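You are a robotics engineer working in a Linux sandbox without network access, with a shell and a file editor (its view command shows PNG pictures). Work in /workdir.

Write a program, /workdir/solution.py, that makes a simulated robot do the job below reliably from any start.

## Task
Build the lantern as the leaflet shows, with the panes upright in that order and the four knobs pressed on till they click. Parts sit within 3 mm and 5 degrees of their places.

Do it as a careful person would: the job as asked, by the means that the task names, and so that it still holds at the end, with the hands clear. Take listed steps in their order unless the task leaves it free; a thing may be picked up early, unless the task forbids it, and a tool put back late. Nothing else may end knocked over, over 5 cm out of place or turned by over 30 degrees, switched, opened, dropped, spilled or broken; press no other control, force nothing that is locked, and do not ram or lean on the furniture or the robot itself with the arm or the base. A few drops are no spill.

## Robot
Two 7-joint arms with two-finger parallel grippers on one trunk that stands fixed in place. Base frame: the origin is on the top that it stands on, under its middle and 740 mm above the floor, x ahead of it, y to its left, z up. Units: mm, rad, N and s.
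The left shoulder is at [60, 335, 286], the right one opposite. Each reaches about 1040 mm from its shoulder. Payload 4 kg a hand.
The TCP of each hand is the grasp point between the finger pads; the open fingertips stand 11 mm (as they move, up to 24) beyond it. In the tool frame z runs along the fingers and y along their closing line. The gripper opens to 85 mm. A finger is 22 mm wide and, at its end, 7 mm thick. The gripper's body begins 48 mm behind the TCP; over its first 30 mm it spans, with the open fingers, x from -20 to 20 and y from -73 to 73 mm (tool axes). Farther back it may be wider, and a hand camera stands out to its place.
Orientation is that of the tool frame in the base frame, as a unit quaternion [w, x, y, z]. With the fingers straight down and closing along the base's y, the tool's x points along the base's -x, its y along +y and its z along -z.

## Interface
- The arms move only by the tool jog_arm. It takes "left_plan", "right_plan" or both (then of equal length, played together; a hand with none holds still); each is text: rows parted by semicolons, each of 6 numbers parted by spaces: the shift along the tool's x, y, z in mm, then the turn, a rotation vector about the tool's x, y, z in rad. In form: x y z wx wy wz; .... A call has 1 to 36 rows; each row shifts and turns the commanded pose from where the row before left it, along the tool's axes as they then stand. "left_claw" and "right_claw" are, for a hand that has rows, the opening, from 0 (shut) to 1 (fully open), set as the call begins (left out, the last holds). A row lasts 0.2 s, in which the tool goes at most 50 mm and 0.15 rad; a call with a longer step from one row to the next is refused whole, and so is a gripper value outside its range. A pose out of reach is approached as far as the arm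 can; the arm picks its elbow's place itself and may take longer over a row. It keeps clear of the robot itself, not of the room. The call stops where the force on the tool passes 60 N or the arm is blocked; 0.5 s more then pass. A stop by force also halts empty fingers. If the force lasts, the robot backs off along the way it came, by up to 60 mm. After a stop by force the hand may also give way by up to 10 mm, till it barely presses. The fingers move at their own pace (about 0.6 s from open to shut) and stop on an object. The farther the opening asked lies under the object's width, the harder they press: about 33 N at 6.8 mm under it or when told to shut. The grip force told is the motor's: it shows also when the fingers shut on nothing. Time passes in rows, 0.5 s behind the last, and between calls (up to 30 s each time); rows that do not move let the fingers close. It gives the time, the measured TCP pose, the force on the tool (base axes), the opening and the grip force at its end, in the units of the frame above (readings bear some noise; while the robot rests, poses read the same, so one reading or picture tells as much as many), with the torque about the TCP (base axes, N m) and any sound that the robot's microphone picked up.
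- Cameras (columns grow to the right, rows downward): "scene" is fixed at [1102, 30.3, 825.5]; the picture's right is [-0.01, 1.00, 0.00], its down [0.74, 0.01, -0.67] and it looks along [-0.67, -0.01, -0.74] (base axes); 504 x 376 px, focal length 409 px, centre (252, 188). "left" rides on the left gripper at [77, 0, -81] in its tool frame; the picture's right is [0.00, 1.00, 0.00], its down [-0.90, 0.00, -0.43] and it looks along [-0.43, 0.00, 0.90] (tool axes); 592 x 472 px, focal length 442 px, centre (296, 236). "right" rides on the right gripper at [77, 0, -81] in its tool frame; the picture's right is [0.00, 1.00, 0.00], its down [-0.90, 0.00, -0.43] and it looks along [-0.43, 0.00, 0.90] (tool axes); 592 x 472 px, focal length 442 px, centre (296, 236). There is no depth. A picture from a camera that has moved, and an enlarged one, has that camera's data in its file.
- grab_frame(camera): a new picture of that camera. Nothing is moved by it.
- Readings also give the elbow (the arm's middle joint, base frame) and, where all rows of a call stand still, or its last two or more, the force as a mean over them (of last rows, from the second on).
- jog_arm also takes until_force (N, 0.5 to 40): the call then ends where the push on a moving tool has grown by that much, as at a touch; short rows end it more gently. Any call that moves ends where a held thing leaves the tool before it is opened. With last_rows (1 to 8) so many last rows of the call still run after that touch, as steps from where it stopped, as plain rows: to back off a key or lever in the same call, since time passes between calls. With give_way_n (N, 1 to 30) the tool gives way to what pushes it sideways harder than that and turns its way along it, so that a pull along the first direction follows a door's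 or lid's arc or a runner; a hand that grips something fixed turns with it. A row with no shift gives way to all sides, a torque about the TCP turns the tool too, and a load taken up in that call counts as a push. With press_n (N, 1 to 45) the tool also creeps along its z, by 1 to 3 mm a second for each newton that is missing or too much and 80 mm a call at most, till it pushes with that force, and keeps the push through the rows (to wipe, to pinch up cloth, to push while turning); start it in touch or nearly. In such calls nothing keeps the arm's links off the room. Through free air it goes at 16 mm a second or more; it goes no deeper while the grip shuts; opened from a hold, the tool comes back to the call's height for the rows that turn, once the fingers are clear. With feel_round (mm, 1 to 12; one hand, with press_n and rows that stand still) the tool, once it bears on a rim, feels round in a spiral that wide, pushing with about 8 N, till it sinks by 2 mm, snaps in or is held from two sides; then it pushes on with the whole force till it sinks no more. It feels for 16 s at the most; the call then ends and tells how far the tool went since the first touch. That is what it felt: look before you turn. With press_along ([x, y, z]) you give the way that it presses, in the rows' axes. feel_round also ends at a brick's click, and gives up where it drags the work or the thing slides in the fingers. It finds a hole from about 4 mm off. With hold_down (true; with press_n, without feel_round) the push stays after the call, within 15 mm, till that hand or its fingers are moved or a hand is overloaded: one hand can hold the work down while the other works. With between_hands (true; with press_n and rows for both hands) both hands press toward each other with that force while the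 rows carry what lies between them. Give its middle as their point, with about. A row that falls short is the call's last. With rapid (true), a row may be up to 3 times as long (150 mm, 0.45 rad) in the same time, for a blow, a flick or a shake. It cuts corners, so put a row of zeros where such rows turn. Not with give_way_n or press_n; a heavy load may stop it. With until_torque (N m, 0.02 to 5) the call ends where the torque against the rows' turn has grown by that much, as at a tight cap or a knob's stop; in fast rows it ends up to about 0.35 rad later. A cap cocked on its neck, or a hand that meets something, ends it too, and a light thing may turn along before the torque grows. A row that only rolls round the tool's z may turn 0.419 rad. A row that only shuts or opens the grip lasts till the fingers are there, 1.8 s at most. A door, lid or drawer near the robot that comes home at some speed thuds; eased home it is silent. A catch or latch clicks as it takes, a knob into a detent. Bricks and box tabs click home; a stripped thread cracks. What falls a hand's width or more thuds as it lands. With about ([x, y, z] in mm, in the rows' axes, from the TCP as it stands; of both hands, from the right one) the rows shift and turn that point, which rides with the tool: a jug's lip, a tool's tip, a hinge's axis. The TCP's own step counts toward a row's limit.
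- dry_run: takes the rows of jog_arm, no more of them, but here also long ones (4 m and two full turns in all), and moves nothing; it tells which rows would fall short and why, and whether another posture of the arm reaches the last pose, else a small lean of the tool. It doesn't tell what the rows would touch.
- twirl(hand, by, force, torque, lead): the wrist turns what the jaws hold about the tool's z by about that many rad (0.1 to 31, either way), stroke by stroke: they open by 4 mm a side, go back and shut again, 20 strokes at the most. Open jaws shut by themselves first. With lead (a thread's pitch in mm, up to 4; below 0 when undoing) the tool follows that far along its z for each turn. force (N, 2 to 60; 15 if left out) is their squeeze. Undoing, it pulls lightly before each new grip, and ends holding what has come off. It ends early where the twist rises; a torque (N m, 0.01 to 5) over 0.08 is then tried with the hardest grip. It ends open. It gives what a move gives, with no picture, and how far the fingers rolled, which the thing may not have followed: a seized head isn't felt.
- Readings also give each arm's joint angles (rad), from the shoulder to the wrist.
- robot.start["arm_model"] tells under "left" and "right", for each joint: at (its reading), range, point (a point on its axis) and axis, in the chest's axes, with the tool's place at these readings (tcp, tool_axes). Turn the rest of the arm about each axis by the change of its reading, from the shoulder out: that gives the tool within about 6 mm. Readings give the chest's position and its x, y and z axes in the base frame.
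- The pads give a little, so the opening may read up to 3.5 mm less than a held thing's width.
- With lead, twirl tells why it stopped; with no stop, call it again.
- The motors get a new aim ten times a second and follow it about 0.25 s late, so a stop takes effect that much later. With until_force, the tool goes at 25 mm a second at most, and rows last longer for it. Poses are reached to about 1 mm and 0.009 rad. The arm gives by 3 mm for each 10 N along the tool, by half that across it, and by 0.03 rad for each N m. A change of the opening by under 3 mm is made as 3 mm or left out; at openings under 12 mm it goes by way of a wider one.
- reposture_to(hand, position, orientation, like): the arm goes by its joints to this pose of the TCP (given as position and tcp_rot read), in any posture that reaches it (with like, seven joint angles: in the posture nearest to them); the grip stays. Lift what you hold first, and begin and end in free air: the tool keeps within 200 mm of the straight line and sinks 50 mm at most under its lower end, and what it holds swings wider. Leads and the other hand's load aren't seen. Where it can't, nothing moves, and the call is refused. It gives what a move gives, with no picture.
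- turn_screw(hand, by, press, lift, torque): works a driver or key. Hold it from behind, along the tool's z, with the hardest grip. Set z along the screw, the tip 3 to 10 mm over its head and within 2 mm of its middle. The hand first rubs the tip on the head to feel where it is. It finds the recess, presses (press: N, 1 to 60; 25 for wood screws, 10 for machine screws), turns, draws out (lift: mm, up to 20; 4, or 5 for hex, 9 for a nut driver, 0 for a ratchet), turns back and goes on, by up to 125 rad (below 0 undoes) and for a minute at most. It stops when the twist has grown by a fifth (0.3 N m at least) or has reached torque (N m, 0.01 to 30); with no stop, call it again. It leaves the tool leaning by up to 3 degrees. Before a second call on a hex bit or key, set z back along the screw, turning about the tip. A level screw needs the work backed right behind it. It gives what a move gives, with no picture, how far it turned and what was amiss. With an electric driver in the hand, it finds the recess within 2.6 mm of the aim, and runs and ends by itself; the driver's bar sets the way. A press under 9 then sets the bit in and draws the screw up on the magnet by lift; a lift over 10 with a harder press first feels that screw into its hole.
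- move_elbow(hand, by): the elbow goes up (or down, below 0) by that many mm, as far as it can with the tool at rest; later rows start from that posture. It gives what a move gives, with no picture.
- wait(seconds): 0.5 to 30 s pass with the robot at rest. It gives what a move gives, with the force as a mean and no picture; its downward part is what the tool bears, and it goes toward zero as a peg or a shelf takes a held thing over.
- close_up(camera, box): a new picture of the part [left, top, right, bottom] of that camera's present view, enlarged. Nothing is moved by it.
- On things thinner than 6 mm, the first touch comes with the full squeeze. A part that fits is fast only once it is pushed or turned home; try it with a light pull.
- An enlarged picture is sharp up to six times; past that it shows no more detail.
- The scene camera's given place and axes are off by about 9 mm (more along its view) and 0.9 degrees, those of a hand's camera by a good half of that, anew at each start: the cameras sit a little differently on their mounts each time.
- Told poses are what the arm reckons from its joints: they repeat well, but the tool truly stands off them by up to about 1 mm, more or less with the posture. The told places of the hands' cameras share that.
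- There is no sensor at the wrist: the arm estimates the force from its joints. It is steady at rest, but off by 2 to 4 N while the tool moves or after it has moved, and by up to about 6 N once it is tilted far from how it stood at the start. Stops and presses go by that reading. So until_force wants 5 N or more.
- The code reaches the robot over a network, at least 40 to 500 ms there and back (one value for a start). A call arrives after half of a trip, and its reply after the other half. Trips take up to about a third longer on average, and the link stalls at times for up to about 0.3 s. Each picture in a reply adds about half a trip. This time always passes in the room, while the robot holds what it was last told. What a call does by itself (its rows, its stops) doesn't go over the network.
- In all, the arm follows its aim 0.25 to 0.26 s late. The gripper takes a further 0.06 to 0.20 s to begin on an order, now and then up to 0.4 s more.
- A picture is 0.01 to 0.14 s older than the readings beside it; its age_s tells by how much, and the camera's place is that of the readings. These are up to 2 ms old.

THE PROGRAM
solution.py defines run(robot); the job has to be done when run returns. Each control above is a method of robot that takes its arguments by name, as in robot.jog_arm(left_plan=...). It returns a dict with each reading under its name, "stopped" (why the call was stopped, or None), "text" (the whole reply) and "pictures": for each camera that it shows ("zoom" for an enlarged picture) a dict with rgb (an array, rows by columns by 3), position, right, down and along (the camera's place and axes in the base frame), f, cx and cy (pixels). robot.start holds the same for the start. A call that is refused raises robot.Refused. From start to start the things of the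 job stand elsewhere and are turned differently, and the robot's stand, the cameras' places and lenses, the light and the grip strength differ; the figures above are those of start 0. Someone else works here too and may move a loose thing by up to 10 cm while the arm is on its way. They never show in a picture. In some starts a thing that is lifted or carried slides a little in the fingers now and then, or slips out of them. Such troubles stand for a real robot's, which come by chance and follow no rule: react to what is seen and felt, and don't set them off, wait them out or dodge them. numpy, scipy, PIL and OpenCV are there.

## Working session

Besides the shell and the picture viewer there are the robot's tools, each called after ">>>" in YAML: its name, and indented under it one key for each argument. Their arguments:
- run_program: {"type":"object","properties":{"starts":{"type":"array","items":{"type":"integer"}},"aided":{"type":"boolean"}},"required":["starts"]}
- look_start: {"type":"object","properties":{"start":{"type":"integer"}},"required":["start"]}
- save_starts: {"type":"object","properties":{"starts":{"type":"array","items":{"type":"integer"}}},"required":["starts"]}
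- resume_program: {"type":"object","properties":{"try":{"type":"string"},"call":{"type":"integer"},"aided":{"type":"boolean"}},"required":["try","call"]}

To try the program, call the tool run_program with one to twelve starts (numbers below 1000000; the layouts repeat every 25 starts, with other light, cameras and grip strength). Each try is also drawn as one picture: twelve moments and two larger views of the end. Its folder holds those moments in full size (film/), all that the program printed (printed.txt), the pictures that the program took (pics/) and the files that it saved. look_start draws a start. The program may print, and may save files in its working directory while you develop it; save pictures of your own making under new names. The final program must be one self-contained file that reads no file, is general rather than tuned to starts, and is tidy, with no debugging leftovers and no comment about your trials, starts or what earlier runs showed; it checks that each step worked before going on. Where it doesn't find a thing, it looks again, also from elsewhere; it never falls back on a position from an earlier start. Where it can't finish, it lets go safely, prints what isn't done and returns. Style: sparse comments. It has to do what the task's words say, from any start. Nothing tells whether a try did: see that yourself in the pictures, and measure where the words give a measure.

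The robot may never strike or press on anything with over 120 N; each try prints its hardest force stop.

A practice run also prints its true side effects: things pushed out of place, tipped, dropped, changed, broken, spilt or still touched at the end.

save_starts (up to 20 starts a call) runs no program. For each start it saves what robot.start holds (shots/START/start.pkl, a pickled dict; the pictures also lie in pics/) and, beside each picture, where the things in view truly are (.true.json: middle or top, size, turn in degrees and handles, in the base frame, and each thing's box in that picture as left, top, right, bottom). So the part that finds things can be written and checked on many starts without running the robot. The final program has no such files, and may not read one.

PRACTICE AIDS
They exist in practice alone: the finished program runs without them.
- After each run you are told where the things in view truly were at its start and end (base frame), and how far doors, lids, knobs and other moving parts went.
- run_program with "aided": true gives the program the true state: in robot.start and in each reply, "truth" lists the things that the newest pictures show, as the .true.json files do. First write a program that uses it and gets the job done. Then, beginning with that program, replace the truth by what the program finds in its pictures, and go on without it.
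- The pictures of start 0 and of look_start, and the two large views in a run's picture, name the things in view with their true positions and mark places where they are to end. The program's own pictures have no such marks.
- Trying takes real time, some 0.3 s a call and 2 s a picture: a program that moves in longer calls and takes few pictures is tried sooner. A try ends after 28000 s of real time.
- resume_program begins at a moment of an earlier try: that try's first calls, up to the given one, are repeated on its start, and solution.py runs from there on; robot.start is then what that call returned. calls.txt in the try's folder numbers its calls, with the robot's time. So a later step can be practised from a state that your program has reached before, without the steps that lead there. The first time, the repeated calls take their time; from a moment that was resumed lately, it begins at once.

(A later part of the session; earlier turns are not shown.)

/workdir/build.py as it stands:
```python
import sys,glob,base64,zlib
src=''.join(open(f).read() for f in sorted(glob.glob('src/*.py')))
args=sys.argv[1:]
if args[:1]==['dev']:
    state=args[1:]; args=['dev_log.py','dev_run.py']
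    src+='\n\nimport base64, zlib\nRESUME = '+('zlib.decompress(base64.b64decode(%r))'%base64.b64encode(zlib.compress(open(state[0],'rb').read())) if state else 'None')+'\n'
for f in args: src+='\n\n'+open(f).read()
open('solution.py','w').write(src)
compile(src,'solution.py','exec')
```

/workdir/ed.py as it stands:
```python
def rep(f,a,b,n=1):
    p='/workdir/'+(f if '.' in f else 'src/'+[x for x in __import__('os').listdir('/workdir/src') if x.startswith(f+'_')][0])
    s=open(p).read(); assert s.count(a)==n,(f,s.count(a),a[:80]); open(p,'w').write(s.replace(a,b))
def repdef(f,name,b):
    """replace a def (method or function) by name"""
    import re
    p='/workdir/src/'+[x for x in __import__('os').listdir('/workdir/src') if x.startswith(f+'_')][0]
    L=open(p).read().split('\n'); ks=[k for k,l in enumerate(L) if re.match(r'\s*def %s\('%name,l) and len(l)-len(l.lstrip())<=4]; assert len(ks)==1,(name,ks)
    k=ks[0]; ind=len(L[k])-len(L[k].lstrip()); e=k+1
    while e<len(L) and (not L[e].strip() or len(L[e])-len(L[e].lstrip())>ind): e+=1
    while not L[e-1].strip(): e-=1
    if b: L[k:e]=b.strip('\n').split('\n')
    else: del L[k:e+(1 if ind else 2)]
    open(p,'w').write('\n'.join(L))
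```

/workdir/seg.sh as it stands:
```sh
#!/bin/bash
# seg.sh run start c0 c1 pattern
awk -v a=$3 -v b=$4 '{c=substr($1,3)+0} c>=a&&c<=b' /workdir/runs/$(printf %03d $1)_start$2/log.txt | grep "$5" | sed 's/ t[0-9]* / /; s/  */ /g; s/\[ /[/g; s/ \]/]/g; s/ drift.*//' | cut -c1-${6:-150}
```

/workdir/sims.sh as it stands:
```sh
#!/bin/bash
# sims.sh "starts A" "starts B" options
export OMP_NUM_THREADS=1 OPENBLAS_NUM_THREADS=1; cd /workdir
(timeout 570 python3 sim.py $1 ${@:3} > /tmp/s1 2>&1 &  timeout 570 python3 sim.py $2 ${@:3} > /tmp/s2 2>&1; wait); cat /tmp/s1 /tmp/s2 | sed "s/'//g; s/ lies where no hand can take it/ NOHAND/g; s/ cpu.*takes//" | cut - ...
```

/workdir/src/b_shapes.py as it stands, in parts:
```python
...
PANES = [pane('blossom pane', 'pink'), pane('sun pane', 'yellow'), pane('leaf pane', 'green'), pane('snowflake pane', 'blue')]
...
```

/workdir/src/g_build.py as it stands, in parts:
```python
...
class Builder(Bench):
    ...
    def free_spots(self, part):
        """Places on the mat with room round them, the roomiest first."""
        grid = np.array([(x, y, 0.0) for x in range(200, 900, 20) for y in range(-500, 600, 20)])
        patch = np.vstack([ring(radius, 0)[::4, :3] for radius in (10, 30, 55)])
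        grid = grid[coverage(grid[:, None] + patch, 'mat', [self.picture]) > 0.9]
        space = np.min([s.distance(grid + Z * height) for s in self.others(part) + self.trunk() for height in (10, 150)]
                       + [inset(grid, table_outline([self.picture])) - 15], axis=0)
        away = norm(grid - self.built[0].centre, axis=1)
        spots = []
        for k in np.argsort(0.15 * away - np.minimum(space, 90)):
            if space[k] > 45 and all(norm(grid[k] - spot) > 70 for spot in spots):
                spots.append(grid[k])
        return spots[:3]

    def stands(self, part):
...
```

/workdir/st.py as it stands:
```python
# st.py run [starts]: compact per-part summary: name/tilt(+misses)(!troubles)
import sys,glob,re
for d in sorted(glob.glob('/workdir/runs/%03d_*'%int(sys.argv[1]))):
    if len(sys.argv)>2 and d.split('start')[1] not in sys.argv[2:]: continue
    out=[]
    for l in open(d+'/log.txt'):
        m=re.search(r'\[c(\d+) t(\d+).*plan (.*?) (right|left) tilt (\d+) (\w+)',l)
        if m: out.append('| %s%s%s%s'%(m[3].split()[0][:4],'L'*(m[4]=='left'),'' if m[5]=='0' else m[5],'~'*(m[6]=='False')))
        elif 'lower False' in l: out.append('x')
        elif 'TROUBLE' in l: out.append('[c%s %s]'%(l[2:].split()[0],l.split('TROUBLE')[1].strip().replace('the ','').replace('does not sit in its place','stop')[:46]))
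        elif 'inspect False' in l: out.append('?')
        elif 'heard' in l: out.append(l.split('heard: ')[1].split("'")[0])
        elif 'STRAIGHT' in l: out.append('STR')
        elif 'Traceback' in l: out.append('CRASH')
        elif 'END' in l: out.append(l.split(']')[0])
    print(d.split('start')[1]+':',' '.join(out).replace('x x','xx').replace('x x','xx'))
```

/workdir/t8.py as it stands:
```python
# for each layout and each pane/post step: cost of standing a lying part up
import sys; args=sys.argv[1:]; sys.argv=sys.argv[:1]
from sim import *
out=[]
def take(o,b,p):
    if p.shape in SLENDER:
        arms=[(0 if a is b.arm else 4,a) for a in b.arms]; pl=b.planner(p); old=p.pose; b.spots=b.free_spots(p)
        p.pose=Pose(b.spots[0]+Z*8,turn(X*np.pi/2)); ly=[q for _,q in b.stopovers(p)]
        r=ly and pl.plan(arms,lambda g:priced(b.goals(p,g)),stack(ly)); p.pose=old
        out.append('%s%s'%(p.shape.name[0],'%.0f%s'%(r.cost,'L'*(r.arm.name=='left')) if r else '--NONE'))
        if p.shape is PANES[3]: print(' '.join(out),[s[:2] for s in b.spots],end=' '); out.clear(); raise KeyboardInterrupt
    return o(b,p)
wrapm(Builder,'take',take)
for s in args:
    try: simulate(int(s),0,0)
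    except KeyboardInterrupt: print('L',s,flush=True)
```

```bash
cd /workdir; python3 - <<'E'
from ed import *
rep('g','''        return spots[:3]
''','''        for_left_arm = [spot for spot in spots[3:] if spot[1] > 250 and part.shape in PANES]
        return spots[:3] + for_left_arm[:1]
''')
E
export OMP_NUM_THREADS=1; python3 t8.py 5 | sed 's/array(//g; s/)//g; s/\.,/,/g; s/  */ /g'; timeout 400 ./sims.sh "5 16 18 19" "21 23 20" drop=0.3 seed=5 2>&1 | cut -c1-220; rm -rf src_bak8; cp -r src src_bak8; python3 build.py dev
```

```text
p6 p6 p6 p6 b15L s27L l15L s17L [[460, -60.], [300, 80.], [340, 140.], [520, 460.]] L 5
5 ok t1192 26 {post stop: 1, sun pane stop: 1, drag: 1, leaf pane NOHAND: 1, there is no place for leaf pane: 1, leaf pane stop: 1, knob stop: 2, str1.4: 1}
16 ok t1223 31 {tealight stop: 1, sun pane stop: 1, leaf pane stop: 1, str1.4: 1, NODRAG: 3, snowflake pane NOHAND: 3, snowflake pane stop: 1, knob stop: 1, noway: 1, str0.6: 1}
18 ok t1115 28 {post stop: 2, str1.4: 1, knob stop: 4}
19 ok t1040 24 {str1.4: 1, post stop: 1, knob stop: 4}
21 ok t1056 23 {post stop: 1, sun pane stop: 1, str1.4: 1, knob stop: 1}
23 ok t1032 22 {str1.4: 2, post stop: 1, blossom pane stop: 1, noway: 1, str0.6: 1}
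20 ok t1060 25 {str1.4: 1, blossom pane stop: 1, knob stop: 6}
```

```bash
cd /workdir; python3 build.py dev; wc -l solution.py; ls runs | tail -2
```

```text
2149 solution.py
024_start151
024_start152
```

>>> run_program:
  starts: [153,154,155,156,157,158,159,160,161,162,163,164]

```text
start 153: the program ran to its end; ended at 662 s after 322 calls; force stops 2, the hardest at 74 N; side effects: none; picture: runs/025_start153/film.png
truly, at the start (base frame, mm): lantern base middle [391.0, 67.0, 10.0], turned 25.0 degrees; battery tealight middle [313.0, -43.0, 34.0], turned -25.0 degrees; lantern post middle [146.0, -115.0, 69.0], turned 45.0 degrees; lantern post middle [183.0, -79.0, 69.0], turned 45.0 degrees; lantern post middle [220.0, -42.0, 69.0], turned 45.0 degrees; lantern post middle [257.0, -5.0, 69.0], turned 45.0 degrees; blossom pane middle [562.0, 213.0, 59.0], turned 54.0 degrees; sun pane middle [656.0, 144.0, 59.0], turned 54.0 degrees; leaf pane middle [516.0, 247.0, 59.0], turned 54.0 degrees; snowflake pane middle [609.0, 179.0, 59.0], turned 54.0 degrees; lantern frame middle [741.0, 243.0, 14.0], turned 35.0 degrees; lantern knob middle [221.0, -210.0, 27.0], turned -47.0 degrees; lantern knob middle [253.0, -102.0, 27.0], turned 28.0 degrees; lantern knob middle [105.0, -215.0, 9.0], turned -60.0 degrees; lantern knob middle [346.0, -190.0, 27.0], turned -56.0 degrees; lantern leaflet middle [299.0, 303.0, 133.0], turned 48.0 degrees
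truly, at the end (base frame, mm): lantern base middle [391.0, 67.0, 10.0], turned 25.0 degrees; battery tealight middle [313.0, -43.0, 34.0], turned -25.0 degrees; lantern post middle [146.0, -115.0, 69.0], turned 45.0 degrees; blossom pane middle [564.0, 212.0, 59.0], turned 53.0 degrees; sun pane middle [657.0, 143.0, 59.0], turned 53.0 degrees; leaf pane middle [517.0, 247.0, 59.0], turned 53.0 degrees; snowflake pane middle [610.0, 178.0, 59.0], turned 53.0 degrees; lantern frame middle [742.0, 242.0, 14.0], turned 35.0 degrees; lantern knob middle [221.0, -210.0, 27.0], turned -47.0 degrees; lantern knob middle [105.0, -215.0, 9.0], turned -60.0 degrees; lantern knob middle [346.0, -190.0, 27.0], turned -56.0 degrees; lantern leaflet middle [334.0, 342.0, 133.0], turned 32.0 degrees
Not done: no tealight was found. Still to be mounted: tealight, post, post, post, post, blossom pane, sun pane, leaf pane, snowflake pane, frame, knob, knob, knob, knob.

start 154: the program ran to its end; ended at 916 s after 527 calls; force stops 0; side effects: none; picture: runs/025_start154/film.png
truly, at the start (base frame, mm): lantern base middle [460.0, -156.0, 10.0], turned -7.0 degrees; battery tealight middle [328.0, -223.0, 34.0], turned -142.0 degrees; lantern post middle [172.0, -135.0, 69.0], turned 0.0 degrees; lantern post middle [224.0, -135.0, 69.0], turned 0.0 degrees; lantern post middle [276.0, -135.0, 69.0], turned 0.0 degrees; lantern post middle [328.0, -135.0, 69.0], turned 0.0 degrees; blossom pane middle [689.0, -186.0, 59.0], turned 10.0 degrees; sun pane middle [708.0, -301.0, 59.0], turned 10.0 degrees; leaf pane middle [680.0, -129.0, 59.0], turned 10.0 degrees; snowflake pane middle [699.0, -244.0, 59.0], turned 10.0 degrees; lantern frame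 middle [905.0, -196.0, 12.0], turned -32.0 degrees; lantern knob middle [173.0, -174.0, 27.0], turned 123.0 degrees; lantern knob middle [226.0, -182.0, 27.0], turned -38.0 degrees; lantern knob middle [265.0, -342.0, 11.0], turned 48.0 degrees; lantern knob middle [224.0, -308.0, 27.0], turned 20.0 degrees; lantern leaflet middle [500.0, 50.0, 133.0], turned 0.0 degrees
truly, at the end (base frame, mm): lantern base middle [459.0, -156.0, 10.0], turned -7.0 degrees; lantern post middle [505.0, -119.0, 73.0], turned 174.0 degrees; lantern post middle [422.0, -109.0, 73.0], turned -97.0 degrees; lantern post middle [496.0, -202.0, 73.0], turned 84.0 degrees; lantern post middle [412.0, -192.0, 73.0], turned -7.0 degrees; blossom pane middle [454.0, -198.0, 70.0], turned -7.0 degrees; sun pane middle [500.0, -160.0, 70.0], turned 84.0 degrees; leaf pane middle [464.0, -114.0, 70.0], turned -6.0 degrees; snowflake pane middle [417.0, -151.0, 70.0], turned 83.0 degrees; lantern frame middle [459.0, -156.0, 125.0], turned 84.0 degrees; lantern knob middle [412.0, -192.0, 141.0], turned 98.0 degrees; lantern knob middle [495.0, -202.0, 141.0], turned -64.0 degrees; lantern knob middle [505.0, -119.0, 141.0], turned -7.0 degrees; lantern knob middle [422.0, -109.0, 141.0], turned 44.0 degrees
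The lantern is built.

start 155: the program ran to its end; ended at 871 s after 583 calls; force stops 0; side effects: none; picture: runs/025_start155/film.png
truly, at the start (base frame, mm): lantern base middle [444.0, 59.0, 10.0], turned 16.0 degrees; battery tealight middle [346.0, -123.0, 34.0], turned -55.0 degrees; lantern post middle [146.0, -107.0, 69.0], turned 50.0 degrees; lantern post middle [180.0, -67.0, 69.0], turned 50.0 degrees; lantern post middle [214.0, -28.0, 69.0], turned 50.0 degrees; lantern post middle [247.0, 12.0, 69.0], turned 50.0 degrees; blossom pane middle [524.0, 190.0, 59.0], turned 46.0 degrees; sun pane middle [608.0, 110.0, 59.0], turned 46.0 degrees; leaf pane middle [482.0, 230.0, 59.0], turned 46.0 degrees; snowflake pane middle [566.0, 150.0, 59.0], turned 46.0 degrees; lantern frame middle [708.0, 264.0, 14.0], turned 153.0 degrees; lantern knob middle [271.0, -305.0, 11.0], turned -109.0 degrees; lantern knob middle [206.0, -198.0, 27.0], turned 134.0 degrees; lantern knob middle [207.0, -106.0, 27.0], turned -73.0 degrees; lantern knob middle [286.0, -205.0, 27.0], turned 158.0 degrees; lantern leaflet middle [249.0, 253.0, 133.0], turned 45.0 degrees
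truly, at the end (base frame, mm): lantern base middle [444.0, 59.0, 10.0], turned 16.0 degrees; lantern post middle [473.0, 111.0, 73.0], turned -164.0 degrees; lantern post middle [392.0, 88.0, 73.0], turned -73.0 degrees; lantern post middle [496.0, 30.0, 73.0], turned 106.0 degrees; lantern post middle [415.0, 7.0, 73.0], turned 17.0 degrees; blossom pane middle [456.0, 19.0, 70.0], turned 16.0 degrees; sun pane middle [484.0, 71.0, 70.0], turned 107.0 degrees; leaf pane middle [432.0, 100.0, 70.0], turned 16.0 degrees; snowflake pane middle [403.0, 47.0, 70.0], turned -74.0 degrees; lantern frame middle [444.0, 59.0, 125.0], turned 106.0 degrees; lantern knob middle [392.0, 88.0, 141.0], turned -63.0 degrees; lantern knob middle [496.0, 30.0, 141.0], turned 121.0 degrees; lantern knob middle [473.0, 111.0, 141.0], turned -87.0 degrees; lantern knob middle [415.0, 7.0, 141.0], turned 174.0 degrees
The lantern is built.

start 156: the program ran to its end; ended at 982 s after 593 calls; force stops 0; side effects: none; picture: runs/025_start156/film.png
truly, at the start (base frame, mm): lantern base middle [439.0, 55.0, 10.0], turned 22.0 degrees; battery tealight middle [362.0, -160.0, 34.0], turned -72.0 degrees; lantern post middle [146.0, -115.0, 69.0], turned 45.0 degrees; lantern post middle [183.0, -79.0, 69.0], turned 45.0 degrees; lantern post middle [220.0, -42.0, 69.0], turned 45.0 degrees; lantern post middle [257.0, -5.0, 69.0], turned 45.0 degrees; blossom pane middle [569.0, 221.0, 59.0], turned 42.0 degrees; sun pane middle [646.0, 135.0, 59.0], turned 42.0 degrees; leaf pane middle [530.0, 264.0, 59.0], turned 42.0 degrees; snowflake pane middle [607.0, 178.0, 59.0], turned 42.0 degrees; lantern frame middle [758.0, 343.0, 11.0], turned -45.0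 degrees; lantern knob middle [326.0, -285.0, 9.0], turned 47.0 degrees; lantern knob middle [196.0, -155.0, 27.0], turned 134.0 degrees; lantern knob middle [79.0, -123.0, 11.0], turned 48.0 degrees; lantern knob middle [216.0, -93.0, 27.0], turned 137.0 degrees; lantern pane board middle [643.0, 250.0, 13.0], turned 42.0 degrees
truly, at the end (base frame, mm): lantern base middle [439.0, 56.0, 10.0], turned 22.0 degrees; lantern post middle [463.0, 111.0, 73.0], turned -158.0 degrees; lantern post middle [385.0, 80.0, 73.0], turned -68.0 degrees; lantern post middle [494.0, 32.0, 73.0], turned 112.0 degrees; lantern post middle [416.0, 2.0, 73.0], turned 22.0 degrees; blossom pane middle [455.0, 17.0, 70.0], turned 21.0 degrees; sun pane middle [479.0, 72.0, 70.0], turned 112.0 degrees; leaf pane middle [424.0, 95.0, 70.0], turned 21.0 degrees; snowflake pane middle [401.0, 41.0, 70.0], turned 112.0 degrees; lantern frame middle [440.0, 56.0, 125.0], turned -159.0 degrees; lantern knob middle [416.0, 2.0, 141.0], turned -6.0 degrees; lantern knob middle [494.0, 32.0, 141.0], turned 115.0 degrees; lantern knob middle [463.0, 111.0, 141.0], turned 87.0 degrees; lantern knob middle [385.0, 80.0, 141.0], turned 132.0 degrees
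The lantern is built.

start 157: the program ran to its end; ended at 1004 s after 547 calls; force stops 0; side effects: none; picture: runs/025_start157/film.png
truly, at the start (base frame, mm): lantern base middle [433.0, 69.0, 10.0], turned 61.0 degrees; battery tealight middle [350.0, -143.0, 34.0], turned 38.0 degrees; lantern post middle [142.0, -106.0, 69.0], turned 43.0 degrees; lantern post middle [180.0, -71.0, 69.0], turned 43.0 degrees; lantern post middle [218.0, -36.0, 69.0], turned 43.0 degrees; lantern post middle [256.0, 0.0, 69.0], turned 43.0 degrees; blossom pane middle [535.0, 197.0, 59.0], turned 45.0 degrees; sun pane middle [617.0, 116.0, 59.0], turned 45.0 degrees; leaf pane middle [493.0, 238.0, 59.0], turned 45.0 degrees; snowflake pane middle [576.0, 157.0, 59.0], turned 45.0 degrees; lantern frame middle [703.0, 267.0, 14.0], turned 121.0 degrees; lantern knob middle [198.0, -149.0, 27.0], turned -158.0 degrees; lantern knob middle [111.0, -141.0, 11.0], turned 92.0 degrees; lantern knob middle [236.0, -83.0, 27.0], turned 180.0 degrees; lantern knob middle [308.0, -255.0, 11.0], turned -53.0 degrees; lantern leaflet middle [267.0, 269.0, 133.0], turned 50.0 degrees
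truly, at the end (base frame, mm): lantern base middle [433.0, 69.0, 10.0], turned 61.0 degrees; lantern post middle [416.0, 126.0, 73.0], turned -119.0 degrees; lantern post middle [490.0, 86.0, 73.0], turned 151.0 degrees; lantern post middle [376.0, 53.0, 73.0], turned -29.0 degrees; lantern post middle [450.0, 12.0, 73.0], turned 61.0 degrees; blossom pane middle [396.0, 89.0, 70.0], turned 61.0 degrees; sun pane middle [413.0, 32.0, 70.0], turned -29.0 degrees; leaf pane middle [470.0, 49.0, 70.0], turned 61.0 degrees; snowflake pane middle [453.0, 106.0, 70.0], turned -28.0 degrees; lantern frame middle [434.0, 69.0, 125.0], turned 61.0 degrees; lantern knob middle [376.0, 53.0, 141.0], turned -158.0 degrees; lantern knob middle [490.0, 86.0, 141.0], turned 143.0 degrees; lantern knob middle [416.0, 126.0, 141.0], turned -179.0 degrees; lantern knob middle [450.0, 12.0, 141.0], turned 0.0 degrees
The lantern is built.

start 158: the program ran to its end; ended at 972 s after 585 calls; force stops 0; side effects: none; picture: runs/025_start158/film.png
truly, at the start (base frame, mm): lantern base middle [411.0, 3.0, 10.0], turned 43.0 degrees; battery tealight middle [328.0, -154.0, 34.0], turned -16.0 degrees; lantern post middle [146.0, -186.0, 69.0], turned 45.0 degrees; lantern post middle [183.0, -149.0, 69.0], turned 45.0 degrees; lantern post middle [220.0, -112.0, 69.0], turned 45.0 degrees; lantern post middle [257.0, -76.0, 69.0], turned 45.0 degrees; blossom pane middle [543.0, 138.0, 59.0], turned 41.0 degrees; sun pane middle [618.0, 50.0, 59.0], turned 41.0 degrees; leaf pane middle [505.0, 182.0, 59.0], turned 41.0 degrees; snowflake pane middle [581.0, 94.0, 59.0], turned 41.0 degrees; lantern frame middle [660.0, 234.0, 14.0], turned 140.0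 degrees; lantern knob middle [356.0, -267.0, 11.0], turned 169.0 degrees; lantern knob middle [281.0, -207.0, 27.0], turned 26.0 degrees; lantern knob middle [323.0, -230.0, 27.0], turned -135.0 degrees; lantern leaflet middle [296.0, 210.0, 133.0], turned 45.0 degrees; lantern pane board middle [618.0, 166.0, 13.0], turned 41.0 degrees
truly, at the end (base frame, mm): lantern base middle [411.0, 3.0, 10.0], turned 43.0 degrees; lantern post middle [413.0, 62.0, 73.0], turned -137.0 degrees; lantern post middle [352.0, 5.0, 73.0], turned -47.0 degrees; lantern post middle [470.0, 1.0, 73.0], turned 133.0 degrees; lantern post middle [409.0, -57.0, 73.0], turned 43.0 degrees; blossom pane middle [382.0, 34.0, 70.0], turned 43.0 degrees; sun pane middle [381.0, -26.0, 70.0], turned 133.0 degrees; leaf pane middle [440.0, -28.0, 70.0], turned 43.0 degrees; snowflake pane middle [442.0, 31.0, 70.0], turned 133.0 degrees; lantern frame middle [411.0, 3.0, 125.0], turned 133.0 degrees; lantern knob middle [470.0, 1.0, 141.0], turned -100.0 degrees; lantern knob middle [413.0, 62.0, 141.0], turned 37.0 degrees; lantern knob middle [409.0, -57.0, 141.0], turned -112.0 degrees; lantern knob middle [352.0, 5.0, 141.0], turned -108.0 degrees
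The lantern is built.

start 159: the program ran to its end; ended at 1031 s after 593 calls; force stops 0; side effects: none; picture: runs/025_start159/film.png
truly, at the start (base frame, mm): lantern base middle [478.0, -180.0, 10.0], turned -20.0 degrees; battery tealight middle [429.0, -263.0, 13.0], turned -45.0 degrees; lantern post middle [172.0, -135.0, 69.0], turned 0.0 degrees; lantern post middle [224.0, -135.0, 69.0], turned 0.0 degrees; lantern post middle [276.0, -135.0, 69.0], turned 0.0 degrees; lantern post middle [328.0, -135.0, 69.0], turned 0.0 degrees; blossom pane middle [691.0, -177.0, 59.0], turned -16.0 degrees; sun pane middle [658.0, -288.0, 59.0], turned -16.0 degrees; leaf pane middle [707.0, -121.0, 59.0], turned -16.0 degrees; snowflake pane middle [675.0, -233.0, 59.0], turned -16.0 degrees; lantern frame middle [848.0, -269.0, 14.0], turned -95.0 degrees; lantern knob middle [198.0, -263.0, 27.0], turned 68.0 degrees; lantern knob middle [214.0, -201.0, 27.0], turned 43.0 degrees; lantern knob middle [265.0, -199.0, 27.0], turned -103.0 degrees; lantern leaflet middle [477.0, 54.0, 133.0], turned 1.0 degrees; lantern post board middle [250.0, -210.0, 8.0], turned 0.0 degrees
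truly, at the end (base frame, mm): lantern base middle [478.0, -180.0, 10.0], turned -20.0 degrees; lantern post middle [531.0, -155.0, 73.0], turned 160.0 degrees; lantern post middle [452.0, -126.0, 73.0], turned -110.0 degrees; lantern post middle [503.0, -234.0, 73.0], turned 71.0 degrees; lantern post middle [424.0, -205.0, 73.0], turned -20.0 degrees; blossom pane middle [463.0, -219.0, 70.0], turned -20.0 degrees; sun pane middle [517.0, -194.0, 70.0], turned 70.0 degrees; leaf pane middle [492.0, -140.0, 70.0], turned -20.0 degrees; snowflake pane middle [438.0, -166.0, 70.0], turned 70.0 degrees; lantern frame middle [477.0, -180.0, 125.0], turned -110.0 degrees; lantern knob middle [452.0, -126.0, 141.0], turned 55.0 degrees; lantern knob middle [503.0, -234.0, 141.0], turned 48.0 degrees; lantern knob middle [424.0, -205.0, 141.0], turned 27.0 degrees; lantern knob middle [531.0, -155.0, 141.0], turned -120.0 degrees
The lantern is built.

start 160: the program ran to its end; ended at 883 s after 578 calls; force stops 0; side effects: none; picture: runs/025_start160/film.png
truly, at the start (base frame, mm): lantern base middle [514.0, -168.0, 10.0], turned 24.0 degrees; battery tealight middle [358.0, -348.0, 24.0], turned -175.0 degrees; lantern post middle [222.0, -135.0, 69.0], turned 0.0 degrees; lantern post middle [274.0, -135.0, 69.0], turned 0.0 degrees; lantern post middle [326.0, -135.0, 69.0], turned 0.0 degrees; lantern post middle [378.0, -135.0, 69.0], turned 0.0 degrees; blossom pane middle [724.0, -183.0, 59.0], turned 8.0 degrees; sun pane middle [739.0, -298.0, 59.0], turned 8.0 degrees; leaf pane middle [716.0, -125.0, 59.0], turned 8.0 degrees; snowflake pane middle [731.0, -240.0, 59.0], turned 8.0 degrees; lantern frame middle [902.0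, -171.0, 14.0], turned -9.0 degrees; lantern knob middle [197.0, -306.0, 27.0], turned 36.0 degrees; lantern knob middle [266.0, -349.0, 11.0], turned 6.0 degrees; lantern knob middle [241.0, -218.0, 27.0], turned 110.0 degrees; lantern leaflet middle [550.0, 50.0, 133.0], turned 0.0 degrees; lantern post board middle [300.0, -210.0, 8.0], turned 0.0 degrees
truly, at the end (base frame, mm): lantern base middle [514.0, -168.0, 10.0], turned 23.0 degrees; lantern post middle [536.0, -113.0, 73.0], turned -157.0 degrees; lantern post middle [569.0, -190.0, 73.0], turned 113.0 degrees; lantern post middle [459.0, -147.0, 73.0], turned -67.0 degrees; lantern post middle [492.0, -224.0, 73.0], turned 23.0 degrees; blossom pane middle [498.0, -130.0, 70.0], turned 23.0 degrees; sun pane middle [475.0, -185.0, 70.0], turned -67.0 degrees; leaf pane middle [531.0, -207.0, 70.0], turned 23.0 degrees; snowflake pane middle [553.0, -151.0, 70.0], turned -66.0 degrees; lantern frame middle [514.0, -169.0, 125.0], turned 23.0 degrees; lantern knob middle [459.0, -147.0, 141.0], turned 79.0 degrees; lantern knob middle [569.0, -190.0, 141.0], turned 41.0 degrees; lantern knob middle [492.0, -224.0, 141.0], turned -179.0 degrees; lantern knob middle [536.0, -113.0, 141.0], turned 103.0 degrees
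The lantern is built.

start 161: the program ran to its end; ended at 1043 s after 566 calls; force stops 0; side effects: none; picture: runs/025_start161/film.png
truly, at the start (base frame, mm): lantern base middle [513.0, -196.0, 10.0], turned 2.0 degrees; battery tealight middle [322.0, -243.0, 34.0], turned -82.0 degrees; lantern post middle [172.0, -135.0, 69.0], turned 0.0 degrees; lantern post middle [224.0, -135.0, 69.0], turned 0.0 degrees; lantern post middle [276.0, -135.0, 69.0], turned 0.0 degrees; lantern post middle [328.0, -135.0, 69.0], turned 0.0 degrees; blossom pane middle [692.0, -180.0, 59.0], turned -3.0 degrees; sun pane middle [686.0, -296.0, 59.0], turned -3.0 degrees; leaf pane middle [695.0, -122.0, 59.0], turned -3.0 degrees; snowflake pane middle [689.0, -238.0, 59.0], turned -3.0 degrees; lantern frame middle [837.0, -309.0, 14.0], turned 50.0 degrees; lantern knob middle [151.0, -198.0, 27.0], turned -74.0 degrees; lantern knob middle [259.0, -350.0, 11.0], turned 104.0 degrees; lantern knob middle [146.0, -297.0, 27.0], turned -115.0 degrees; lantern leaflet middle [518.0, 53.0, 133.0], turned 4.0 degrees; lantern post board middle [250.0, -210.0, 8.0], turned 0.0 degrees
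truly, at the end (base frame, mm): lantern base middle [497.0, -145.0, 10.0], turned 11.0 degrees; lantern post middle [531.0, -96.0, 73.0], turned -169.0 degrees; lantern post middle [448.0, -112.0, 73.0], turned -79.0 degrees; lantern post middle [547.0, -178.0, 73.0], turned 101.0 degrees; lantern post middle [464.0, -194.0, 73.0], turned 11.0 degrees; blossom pane middle [506.0, -186.0, 70.0], turned 11.0 degrees; sun pane middle [539.0, -137.0, 70.0], turned 101.0 degrees; leaf pane middle [490.0, -104.0, 70.0], turned 11.0 degrees; snowflake pane middle [456.0, -153.0, 70.0], turned 102.0 degrees; lantern frame middle [497.0, -145.0, 125.0], turned 101.0 degrees; lantern knob middle [448.0, -112.0, 141.0], turned -58.0 degrees; lantern knob middle [464.0, -194.0, 141.0], turned -112.0 degrees; lantern knob middle [531.0, -96.0, 141.0], turned -146.0 degrees; lantern knob middle [547.0, -178.0, 141.0], turned 175.0 degrees
The lantern is built.

start 162: the program ran to its end; ended at 989 s after 526 calls; force stops 0; side effects: none; picture: runs/025_start162/film.png
truly, at the start (base frame, mm): lantern base middle [462.0, -153.0, 10.0], turned -14.0 degrees; battery tealight middle [376.0, -268.0, 25.0], turned -165.0 degrees; lantern post middle [172.0, -135.0, 69.0], turned 0.0 degrees; lantern post middle [224.0, -135.0, 69.0], turned 0.0 degrees; lantern post middle [276.0, -135.0, 69.0], turned 0.0 degrees; lantern post middle [328.0, -135.0, 69.0], turned 0.0 degrees; blossom pane middle [700.0, -188.0, 59.0], turned 3.0 degrees; sun pane middle [707.0, -303.0, 59.0], turned 3.0 degrees; leaf pane middle [696.0, -130.0, 59.0], turned 3.0 degrees; snowflake pane middle [703.0, -246.0, 59.0], turned 3.0 degrees; lantern frame middle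 [849.0, -150.0, 14.0], turned -38.0 degrees; lantern knob middle [274.0, -276.0, 27.0], turned -75.0 degrees; lantern knob middle [217.0, -209.0, 27.0], turned 137.0 degrees; lantern knob middle [130.0, -293.0, 11.0], turned -169.0 degrees; lantern knob middle [178.0, -47.0, 11.0], turned -109.0 degrees; lantern leaflet middle [445.0, 41.0, 133.0], turned -3.0 degrees
truly, at the end (base frame, mm): lantern base middle [462.0, -153.0, 10.0], turned -14.0 degrees; lantern post middle [514.0, -123.0, 73.0], turned 166.0 degrees; lantern post middle [432.0, -102.0, 73.0], turned -105.0 degrees; lantern post middle [493.0, -204.0, 73.0], turned 76.0 degrees; lantern post middle [412.0, -183.0, 73.0], turned -14.0 degrees; blossom pane middle [452.0, -194.0, 70.0], turned -14.0 degrees; sun pane middle [503.0, -163.0, 70.0], turned 76.0 degrees; leaf pane middle [473.0, -113.0, 70.0], turned -15.0 degrees; snowflake pane middle [422.0, -143.0, 70.0], turned 76.0 degrees; lantern frame middle [463.0, -153.0, 125.0], turned -104.0 degrees; lantern knob middle [514.0, -123.0, 141.0], turned -59.0 degrees; lantern knob middle [412.0, -183.0, 141.0], turned 127.0 degrees; lantern knob middle [432.0, -102.0, 141.0], turned 167.0 degrees; lantern knob middle [493.0, -204.0, 141.0], turned -166.0 degrees
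The lantern is built.

start 163: the program ran to its end; ended at 918 s after 598 calls; force stops 0; side effects: none; picture: runs/025_start163/film.png
truly, at the start (base frame, mm): lantern base middle [391.0, 61.0, 10.0], turned 17.0 degrees; battery tealight middle [293.0, -106.0, 34.0], turned 26.0 degrees; lantern post middle [146.0, -115.0, 69.0], turned 45.0 degrees; lantern post middle [183.0, -79.0, 69.0], turned 45.0 degrees; lantern post middle [220.0, -42.0, 69.0], turned 45.0 degrees; lantern post middle [257.0, -5.0, 69.0], turned 45.0 degrees; blossom pane middle [556.0, 203.0, 59.0], turned 34.0 degrees; sun pane middle [621.0, 107.0, 59.0], turned 34.0 degrees; leaf pane middle [524.0, 251.0, 59.0], turned 34.0 degrees; snowflake pane middle [589.0, 155.0, 59.0], turned 34.0 degrees; lantern frame middle [713.0, 312.0, 14.0], turned 6.0 degrees; lantern knob middle [288.0, -233.0, 27.0], turned 27.0 degrees; lantern knob middle [179.0, -272.0, 9.0], turned 159.0 degrees; lantern knob middle [372.0, -201.0, 11.0], turned -175.0 degrees; lantern knob middle [339.0, -221.0, 11.0], turned -43.0 degrees; lantern leaflet middle [224.0, 211.0, 133.0], turned 47.0 degrees
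truly, at the end (base frame, mm): lantern base middle [395.0, 116.0, 10.0], turned 15.0 degrees; lantern post middle [425.0, 167.0, 73.0], turned -165.0 degrees; lantern post middle [344.0, 146.0, 73.0], turned -75.0 degrees; lantern post middle [446.0, 86.0, 73.0], turned 105.0 degrees; lantern post middle [365.0, 64.0, 73.0], turned 14.0 degrees; blossom pane middle [406.0, 75.0, 70.0], turned 15.0 degrees; sun pane middle [436.0, 127.0, 70.0], turned 104.0 degrees; leaf pane middle [384.0, 157.0, 70.0], turned 15.0 degrees; snowflake pane middle [355.0, 105.0, 70.0], turned -75.0 degrees; lantern frame middle [395.0, 116.0, 125.0], turned 15.0 degrees; lantern knob middle [446.0, 86.0, 141.0], turned 54.0 degrees; lantern knob middle [344.0, 146.0, 141.0], turned -159.0 degrees; lantern knob middle [425.0, 167.0, 141.0], turned -107.0 degrees; lantern knob middle [365.0, 64.0, 141.0], turned 51.0 degrees
The lantern is built.

start 164: the program ran to its end; ended at 932 s after 578 calls; force stops 0; side effects: none; picture: runs/025_start164/film.png
truly, at the start (base frame, mm): lantern base middle [476.0, 80.0, 10.0], turned 75.0 degrees; battery tealight middle [324.0, -93.0, 34.0], turned 22.0 degrees; lantern post middle [146.0, -115.0, 69.0], turned 45.0 degrees; lantern post middle [183.0, -78.0, 69.0], turned 45.0 degrees; lantern post middle [220.0, -42.0, 69.0], turned 45.0 degrees; lantern post middle [257.0, -5.0, 69.0], turned 45.0 degrees; blossom pane middle [569.0, 210.0, 59.0], turned 53.0 degrees; sun pane middle [662.0, 141.0, 59.0], turned 53.0 degrees; leaf pane middle [523.0, 245.0, 59.0], turned 53.0 degrees; snowflake pane middle [616.0, 176.0, 59.0], turned 53.0 degrees; lantern frame middle [768.0, 255.0, 14.0], turned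 -31.0 degrees; lantern knob middle [220.0, -169.0, 27.0], turned -91.0 degrees; lantern knob middle [78.0, -73.0, 11.0], turned -72.0 degrees; lantern knob middle [169.0, -149.0, 27.0], turned -143.0 degrees; lantern pane board middle [636.0, 254.0, 13.0], turned 53.0 degrees; lantern leaflet middle [242.0, 239.0, 133.0], turned 44.0 degrees
truly, at the end (base frame, mm): lantern base middle [476.0, 79.0, 10.0], turned 76.0 degrees; battery tealight middle [476.0, 78.0, 33.0], turned 29.0 degrees; lantern post middle [446.0, 130.0, 73.0], turned -104.0 degrees; lantern post middle [528.0, 109.0, 73.0], turned 166.0 degrees; lantern post middle [426.0, 48.0, 73.0], turned -14.0 degrees; lantern post middle [508.0, 28.0, 73.0], turned 76.0 degrees; blossom pane middle [436.0, 89.0, 70.0], turned 76.0 degrees; sun pane middle [467.0, 38.0, 70.0], turned -14.0 degrees; leaf pane middle [518.0, 69.0, 70.0], turned 76.0 degrees; snowflake pane middle [487.0, 120.0, 70.0], turned -14.0 degrees; lantern frame middle [477.0, 79.0, 125.0], turned -104.0 degrees; lantern knob middle [508.0, 28.0, 141.0], turned -118.0 degrees; lantern knob middle [528.0, 109.0, 141.0], turned -24.0 degrees; lantern knob middle [426.0, 47.0, 141.0], turned -45.0 degrees; lantern knob middle [446.0, 130.0, 141.0], turned -103.0 degrees
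The lantern is built.
```

```bash
cd /workdir && python3 st.py 25
```

```text
153: ? ? ? ? ? ? ? ? ? ? ? ? ? ? [c185 left arm did not arrive (stopped in row 10 (le] ? ? ? ? ? [c243 left arm did not arrive (stopped in row 11 (le] ? ? ? ? ? STR [c320 no tealight was found] [c320 no tealight was found] [c320 no tealight was found] [c320 no tealight was found] [c320 no tealight was found] [c320 no tealight was found] [c320 no tealight was found] [c320 no tealight was found] [c320 no tealight was found] [c320 no tealight was found] [c320 no tealight was found] [c320 no tealight was found] [c320 no tealight was found] [c322 t662 v100
154: | teal | post x | post | post | post8 | blos | sun | leaf | snow | fram45 | knob23 snap | knob15 snap | knob15 snap | knob23 snap [c527 t916 v168
155: | teal | post | post | post [c161 post slipped out of fingers] | post52 | post7 | blos7 | sun7 | leaf7 | snow7 [c350 snowflake pane has shifted in fingers] x | framL | knob8 snap | knob8 snap | knob15 snap | knob15 snap [c583 t871 v180
156: ? ? | teal | post | post | post x | post7 | blos15 | sun15 | leaf15 | snow15 | framL7 | knob snap | knobL75 [c460 left arm found no free way] [c468 knob stop] | knob38 snap | knob15 snap | knob15 snap [c593 t982 v184
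157: | teal | post | post | post | post8 | blos7 | sun7 | leaf7 | snow7 | framL | knob snap | knob8 snap | knob15 snap | knob15 snap [c547 t1004 v172
158: | teal | post | post | post8 | post23 | blos | sun7 | leaf7 | snow | framL ? | knob82 [c419 knob stop] | knob38 snap | knob snap | knob snap | knob8 snap [c585 t972 v182
159: | teal135 [c74 tealight stop] | teal90 [c101 tealight stop] | teal | post | post | post x STR | post8 | blos | sun | leaf | snow | fram22 | knob8 snap | knob15 snap | knob30 snap | knob23 snap [c593 t1031 v181
160: | teal7 STR | post | post | post xx | post | blos7 | sun7 | leaf7 | snow7 | fram30 | knob snap | knob15 snap | knob30 snap | knob23 [c521 knob has shifted in fingers] [c531 knob stop] STR | knob snap [c578 t883 v181
161: | teal [c77 base was not where it had been seen] | post | post | post | post8 | blos | sun | leaf | snow | fram15 | knob8 snap | knob30 thud [c437 knob slipped out of fingers] | knob38 snap | knob23 snap | knob38 snap [c566 t1042 v178
162: | teal7 | post | post | post | post8 | blos | sun | leaf | snow | fram22 | knob snap | knob15 snap | knob15 snap | knob38 snap [c526 t989 v169
163: | teal [c77 base was not where it had been seen] | post | post x | post x | post8 | blos15 | sun7 | leaf15 | snow7 [c346 snowflake pane slipped out of fingers] | snow7 | framL | knob snap | knob45 snap | knob snap | knob8 snap [c598 t918 v189
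164: | teal | post | post | post | post8 | blos15 | sun22 | leaf15 | snow15 | framL | knob15 snap | knob15 snap | knob15 snap | knob15 snap [c578 t932 v186
```

```bash
cd /workdir && ./seg.sh 25 153 0 120 'leaflet\|TROUBLE\|inspect\|sight\|jog' 220 | head -150; ls runs | tail -20
```

```text
[c9 v0] sightings ['base c[702.2 -31.3 9.7] yaw-30.6 lean0.0/0', 'base c[659.5 772.5 9.7] yaw47.9 lean0.0/0']
[c12 v1] inspect False base c[702.2 -31.3 9.7] yaw-30.6 lean0.0/0
[c12 v1] inspect False base c[659.5 772.5 9.7] yaw47.9 lean0.0/0
[c13 v2] sightings ['base c[392.5 67.7 9.7] yaw24.9 lean0.0/0', 'base c[97. 432.9 9.7] yaw5.9 lean0.0/0']
[c16 v3] inspect True base c[396. 66.3 9.7] yaw115.3 lean0.0/0
[c16 v3] sightings ['leaflet c[1025.8 690.7 132.4] yaw-44.7 lean62.0/-135', 'leaflet c[990.5 721.9 132.4] yaw-41.8 lean62.0/-132', 'leaflet c[973.4 742.8 132.4] yaw-45.1 lean62.0/-135', 'leaflet c[978.9 678.4 132.4] yaw-
[c16 v3] leaflet 1 leaflet c[1025.1 690.7 132.6] yaw-44.8 lean62.0/-135
[c16 v3] sightings ['leaflet c[1015.1 699.5 132.4] yaw-46.3 lean62.0/-136', 'leaflet c[1053.7 697.2 132.4] yaw-1.6 lean62.0/-92', 'leaflet c[1052.6 678.9 132.4] yaw-12.0 lean62.0/-102', 'leaflet c[971. 666.1 132.4] yaw-6
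[c16 v3] leaflet 1 leaflet c[1015.7 699.8 132.8] yaw-44.8 lean62.0/-135
[c34 v9] sightings ['leaflet c[1027.1 687.2 132.4] yaw-45.9 lean62.0/-136', 'leaflet c[1006.7 706.7 132.4] yaw-42.2 lean62.0/-132', 'leaflet c[962.2 744.9 132.4] yaw-43.1 lean62.0/-133', 'leaflet c[975.4 698.9 132.4] yaw
[c34 v9] leaflet 1 leaflet c[1027.3 688.2 132.8] yaw-44.8 lean62.0/-135
[c34 v9] sightings ['pane rack c[629.8 260.7 54.] yaw53.5 lean0.0/0', 'pane rack c[580.6 296.4 54.] yaw55.4 lean0.0/0']
[c40 v11] inspect True pane rack c[629. 257.4 54.7] yaw53.7 lean0.0/0
[c40 v11] sightings ['frame c[740.3 244.2 14.] yaw-144.7 lean0.0/0']
[c40 v11] sightings ['post rack c[1019.3 457.9 66.4] yaw49.9 lean0.0/0', 'post rack c[1003.1 492.7 66.4] yaw60.5 lean0.0/0']
[c47 v13] inspect False post rack c[1019.3 457.9 66.4] yaw49.9 lean0.0/0
[c54 v15] inspect False post rack c[1003.1 492.7 66.4] yaw60.5 lean0.0/0
[c55 v16] sightings ['post rack c[255.6 -113.1 66.4] yaw46.3 lean0.0/0', 'post rack c[289.5 -83.3 66.4] yaw41.4 lean0.0/0']
[c63 v18] inspect True post rack c[255.2 -112.7 66.8] yaw45.0 lean0.0/0
[c63 v18] sightings ['tealight c[764.8 262.2 43.6] yaw121.7 lean45.0/32']
[c63 v18] sightings ['knob c[254.3 -102.5 30.7] yaw-70.5 lean0.0/0', 'knob c[219.9 -211.4 27.3] yaw-49.9 lean140.0/-140', 'knob c[343.7 -191.5 27.3] yaw-44.7 lean140.0/-135']
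[c101 v30] inspect False tealight c[728.8 255.2 24.6] yaw136.7 lean136.6/144
[c101 v30] inspect False tealight c[728.8 255.2 24.6] yaw136.7 lean136.6/144
[c101 v30] sightings []
[c107 v32] sightings ['tealight c[654.7 385.9 18.3] yaw143.0 lean90.0/53', 'tealight c[724.2 334.9 18.3] yaw144.5 lean90.0/55', 'tealight c[662.9 361.7 18.3] yaw-35.8 lean90.0/-126', 'tealight c[694.2 356.9 18.3] yaw143.
024_start145
024_start146
024_start147
024_start148
024_start149
024_start150
024_start151
024_start152
025_start153
025_start154
025_start155
025_start156
025_start157
025_start158
025_start159
025_start160
025_start161
025_start162
025_start163
025_start164
```

```bash
cd /workdir; ls runs/025_start153 runs/025_start153/pics | head -40; cat show.py
```

```text
runs/025_start153:
calls.txt
film
film.png
log.txt
pics
printed.txt
solution.py
state0063.pkl
view000.pkl
view001.pkl
view002.pkl
view003.pkl
view004.pkl
view005.pkl
view006.pkl
view007.pkl
view008.pkl
view009.pkl
view010.pkl
view011.pkl
view012.pkl
view013.pkl
view014.pkl
view015.pkl
view016.pkl
view017.pkl
view018.pkl
view019.pkl
view020.pkl
view021.pkl
view022.pkl
view023.pkl
view024.pkl
view025.pkl
view026.pkl
view027.pkl
view028.pkl
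view029.pkl
view030.pkl
# show.py run start cols width views... (view[:worldview]; 'n-' = no overlay)
from core import *
n,s,cols,w=map(int,sys.argv[1:5]); ims=[]
for a in sys.argv[5:]:
    i=int(a.rstrip('-').split(':')[0]); v=load_run(n,s,[i])[0]
    j=int(a.split(':')[1]) if ':' in a else i
    u=load_run(n,s,[j])[0]
    if u.camera.name==v.camera.name: v.camera.mount=u.mount
    im=draw(v,[] if a.endswith('-') else world(u),k=max(1,w/v.size[0])); cv2.putText(im,a,(3,16),0,.6,(255,0,255),2); ims.append(im)
mont(ims,'v/a.png',cols,w,int(w*.8))
```

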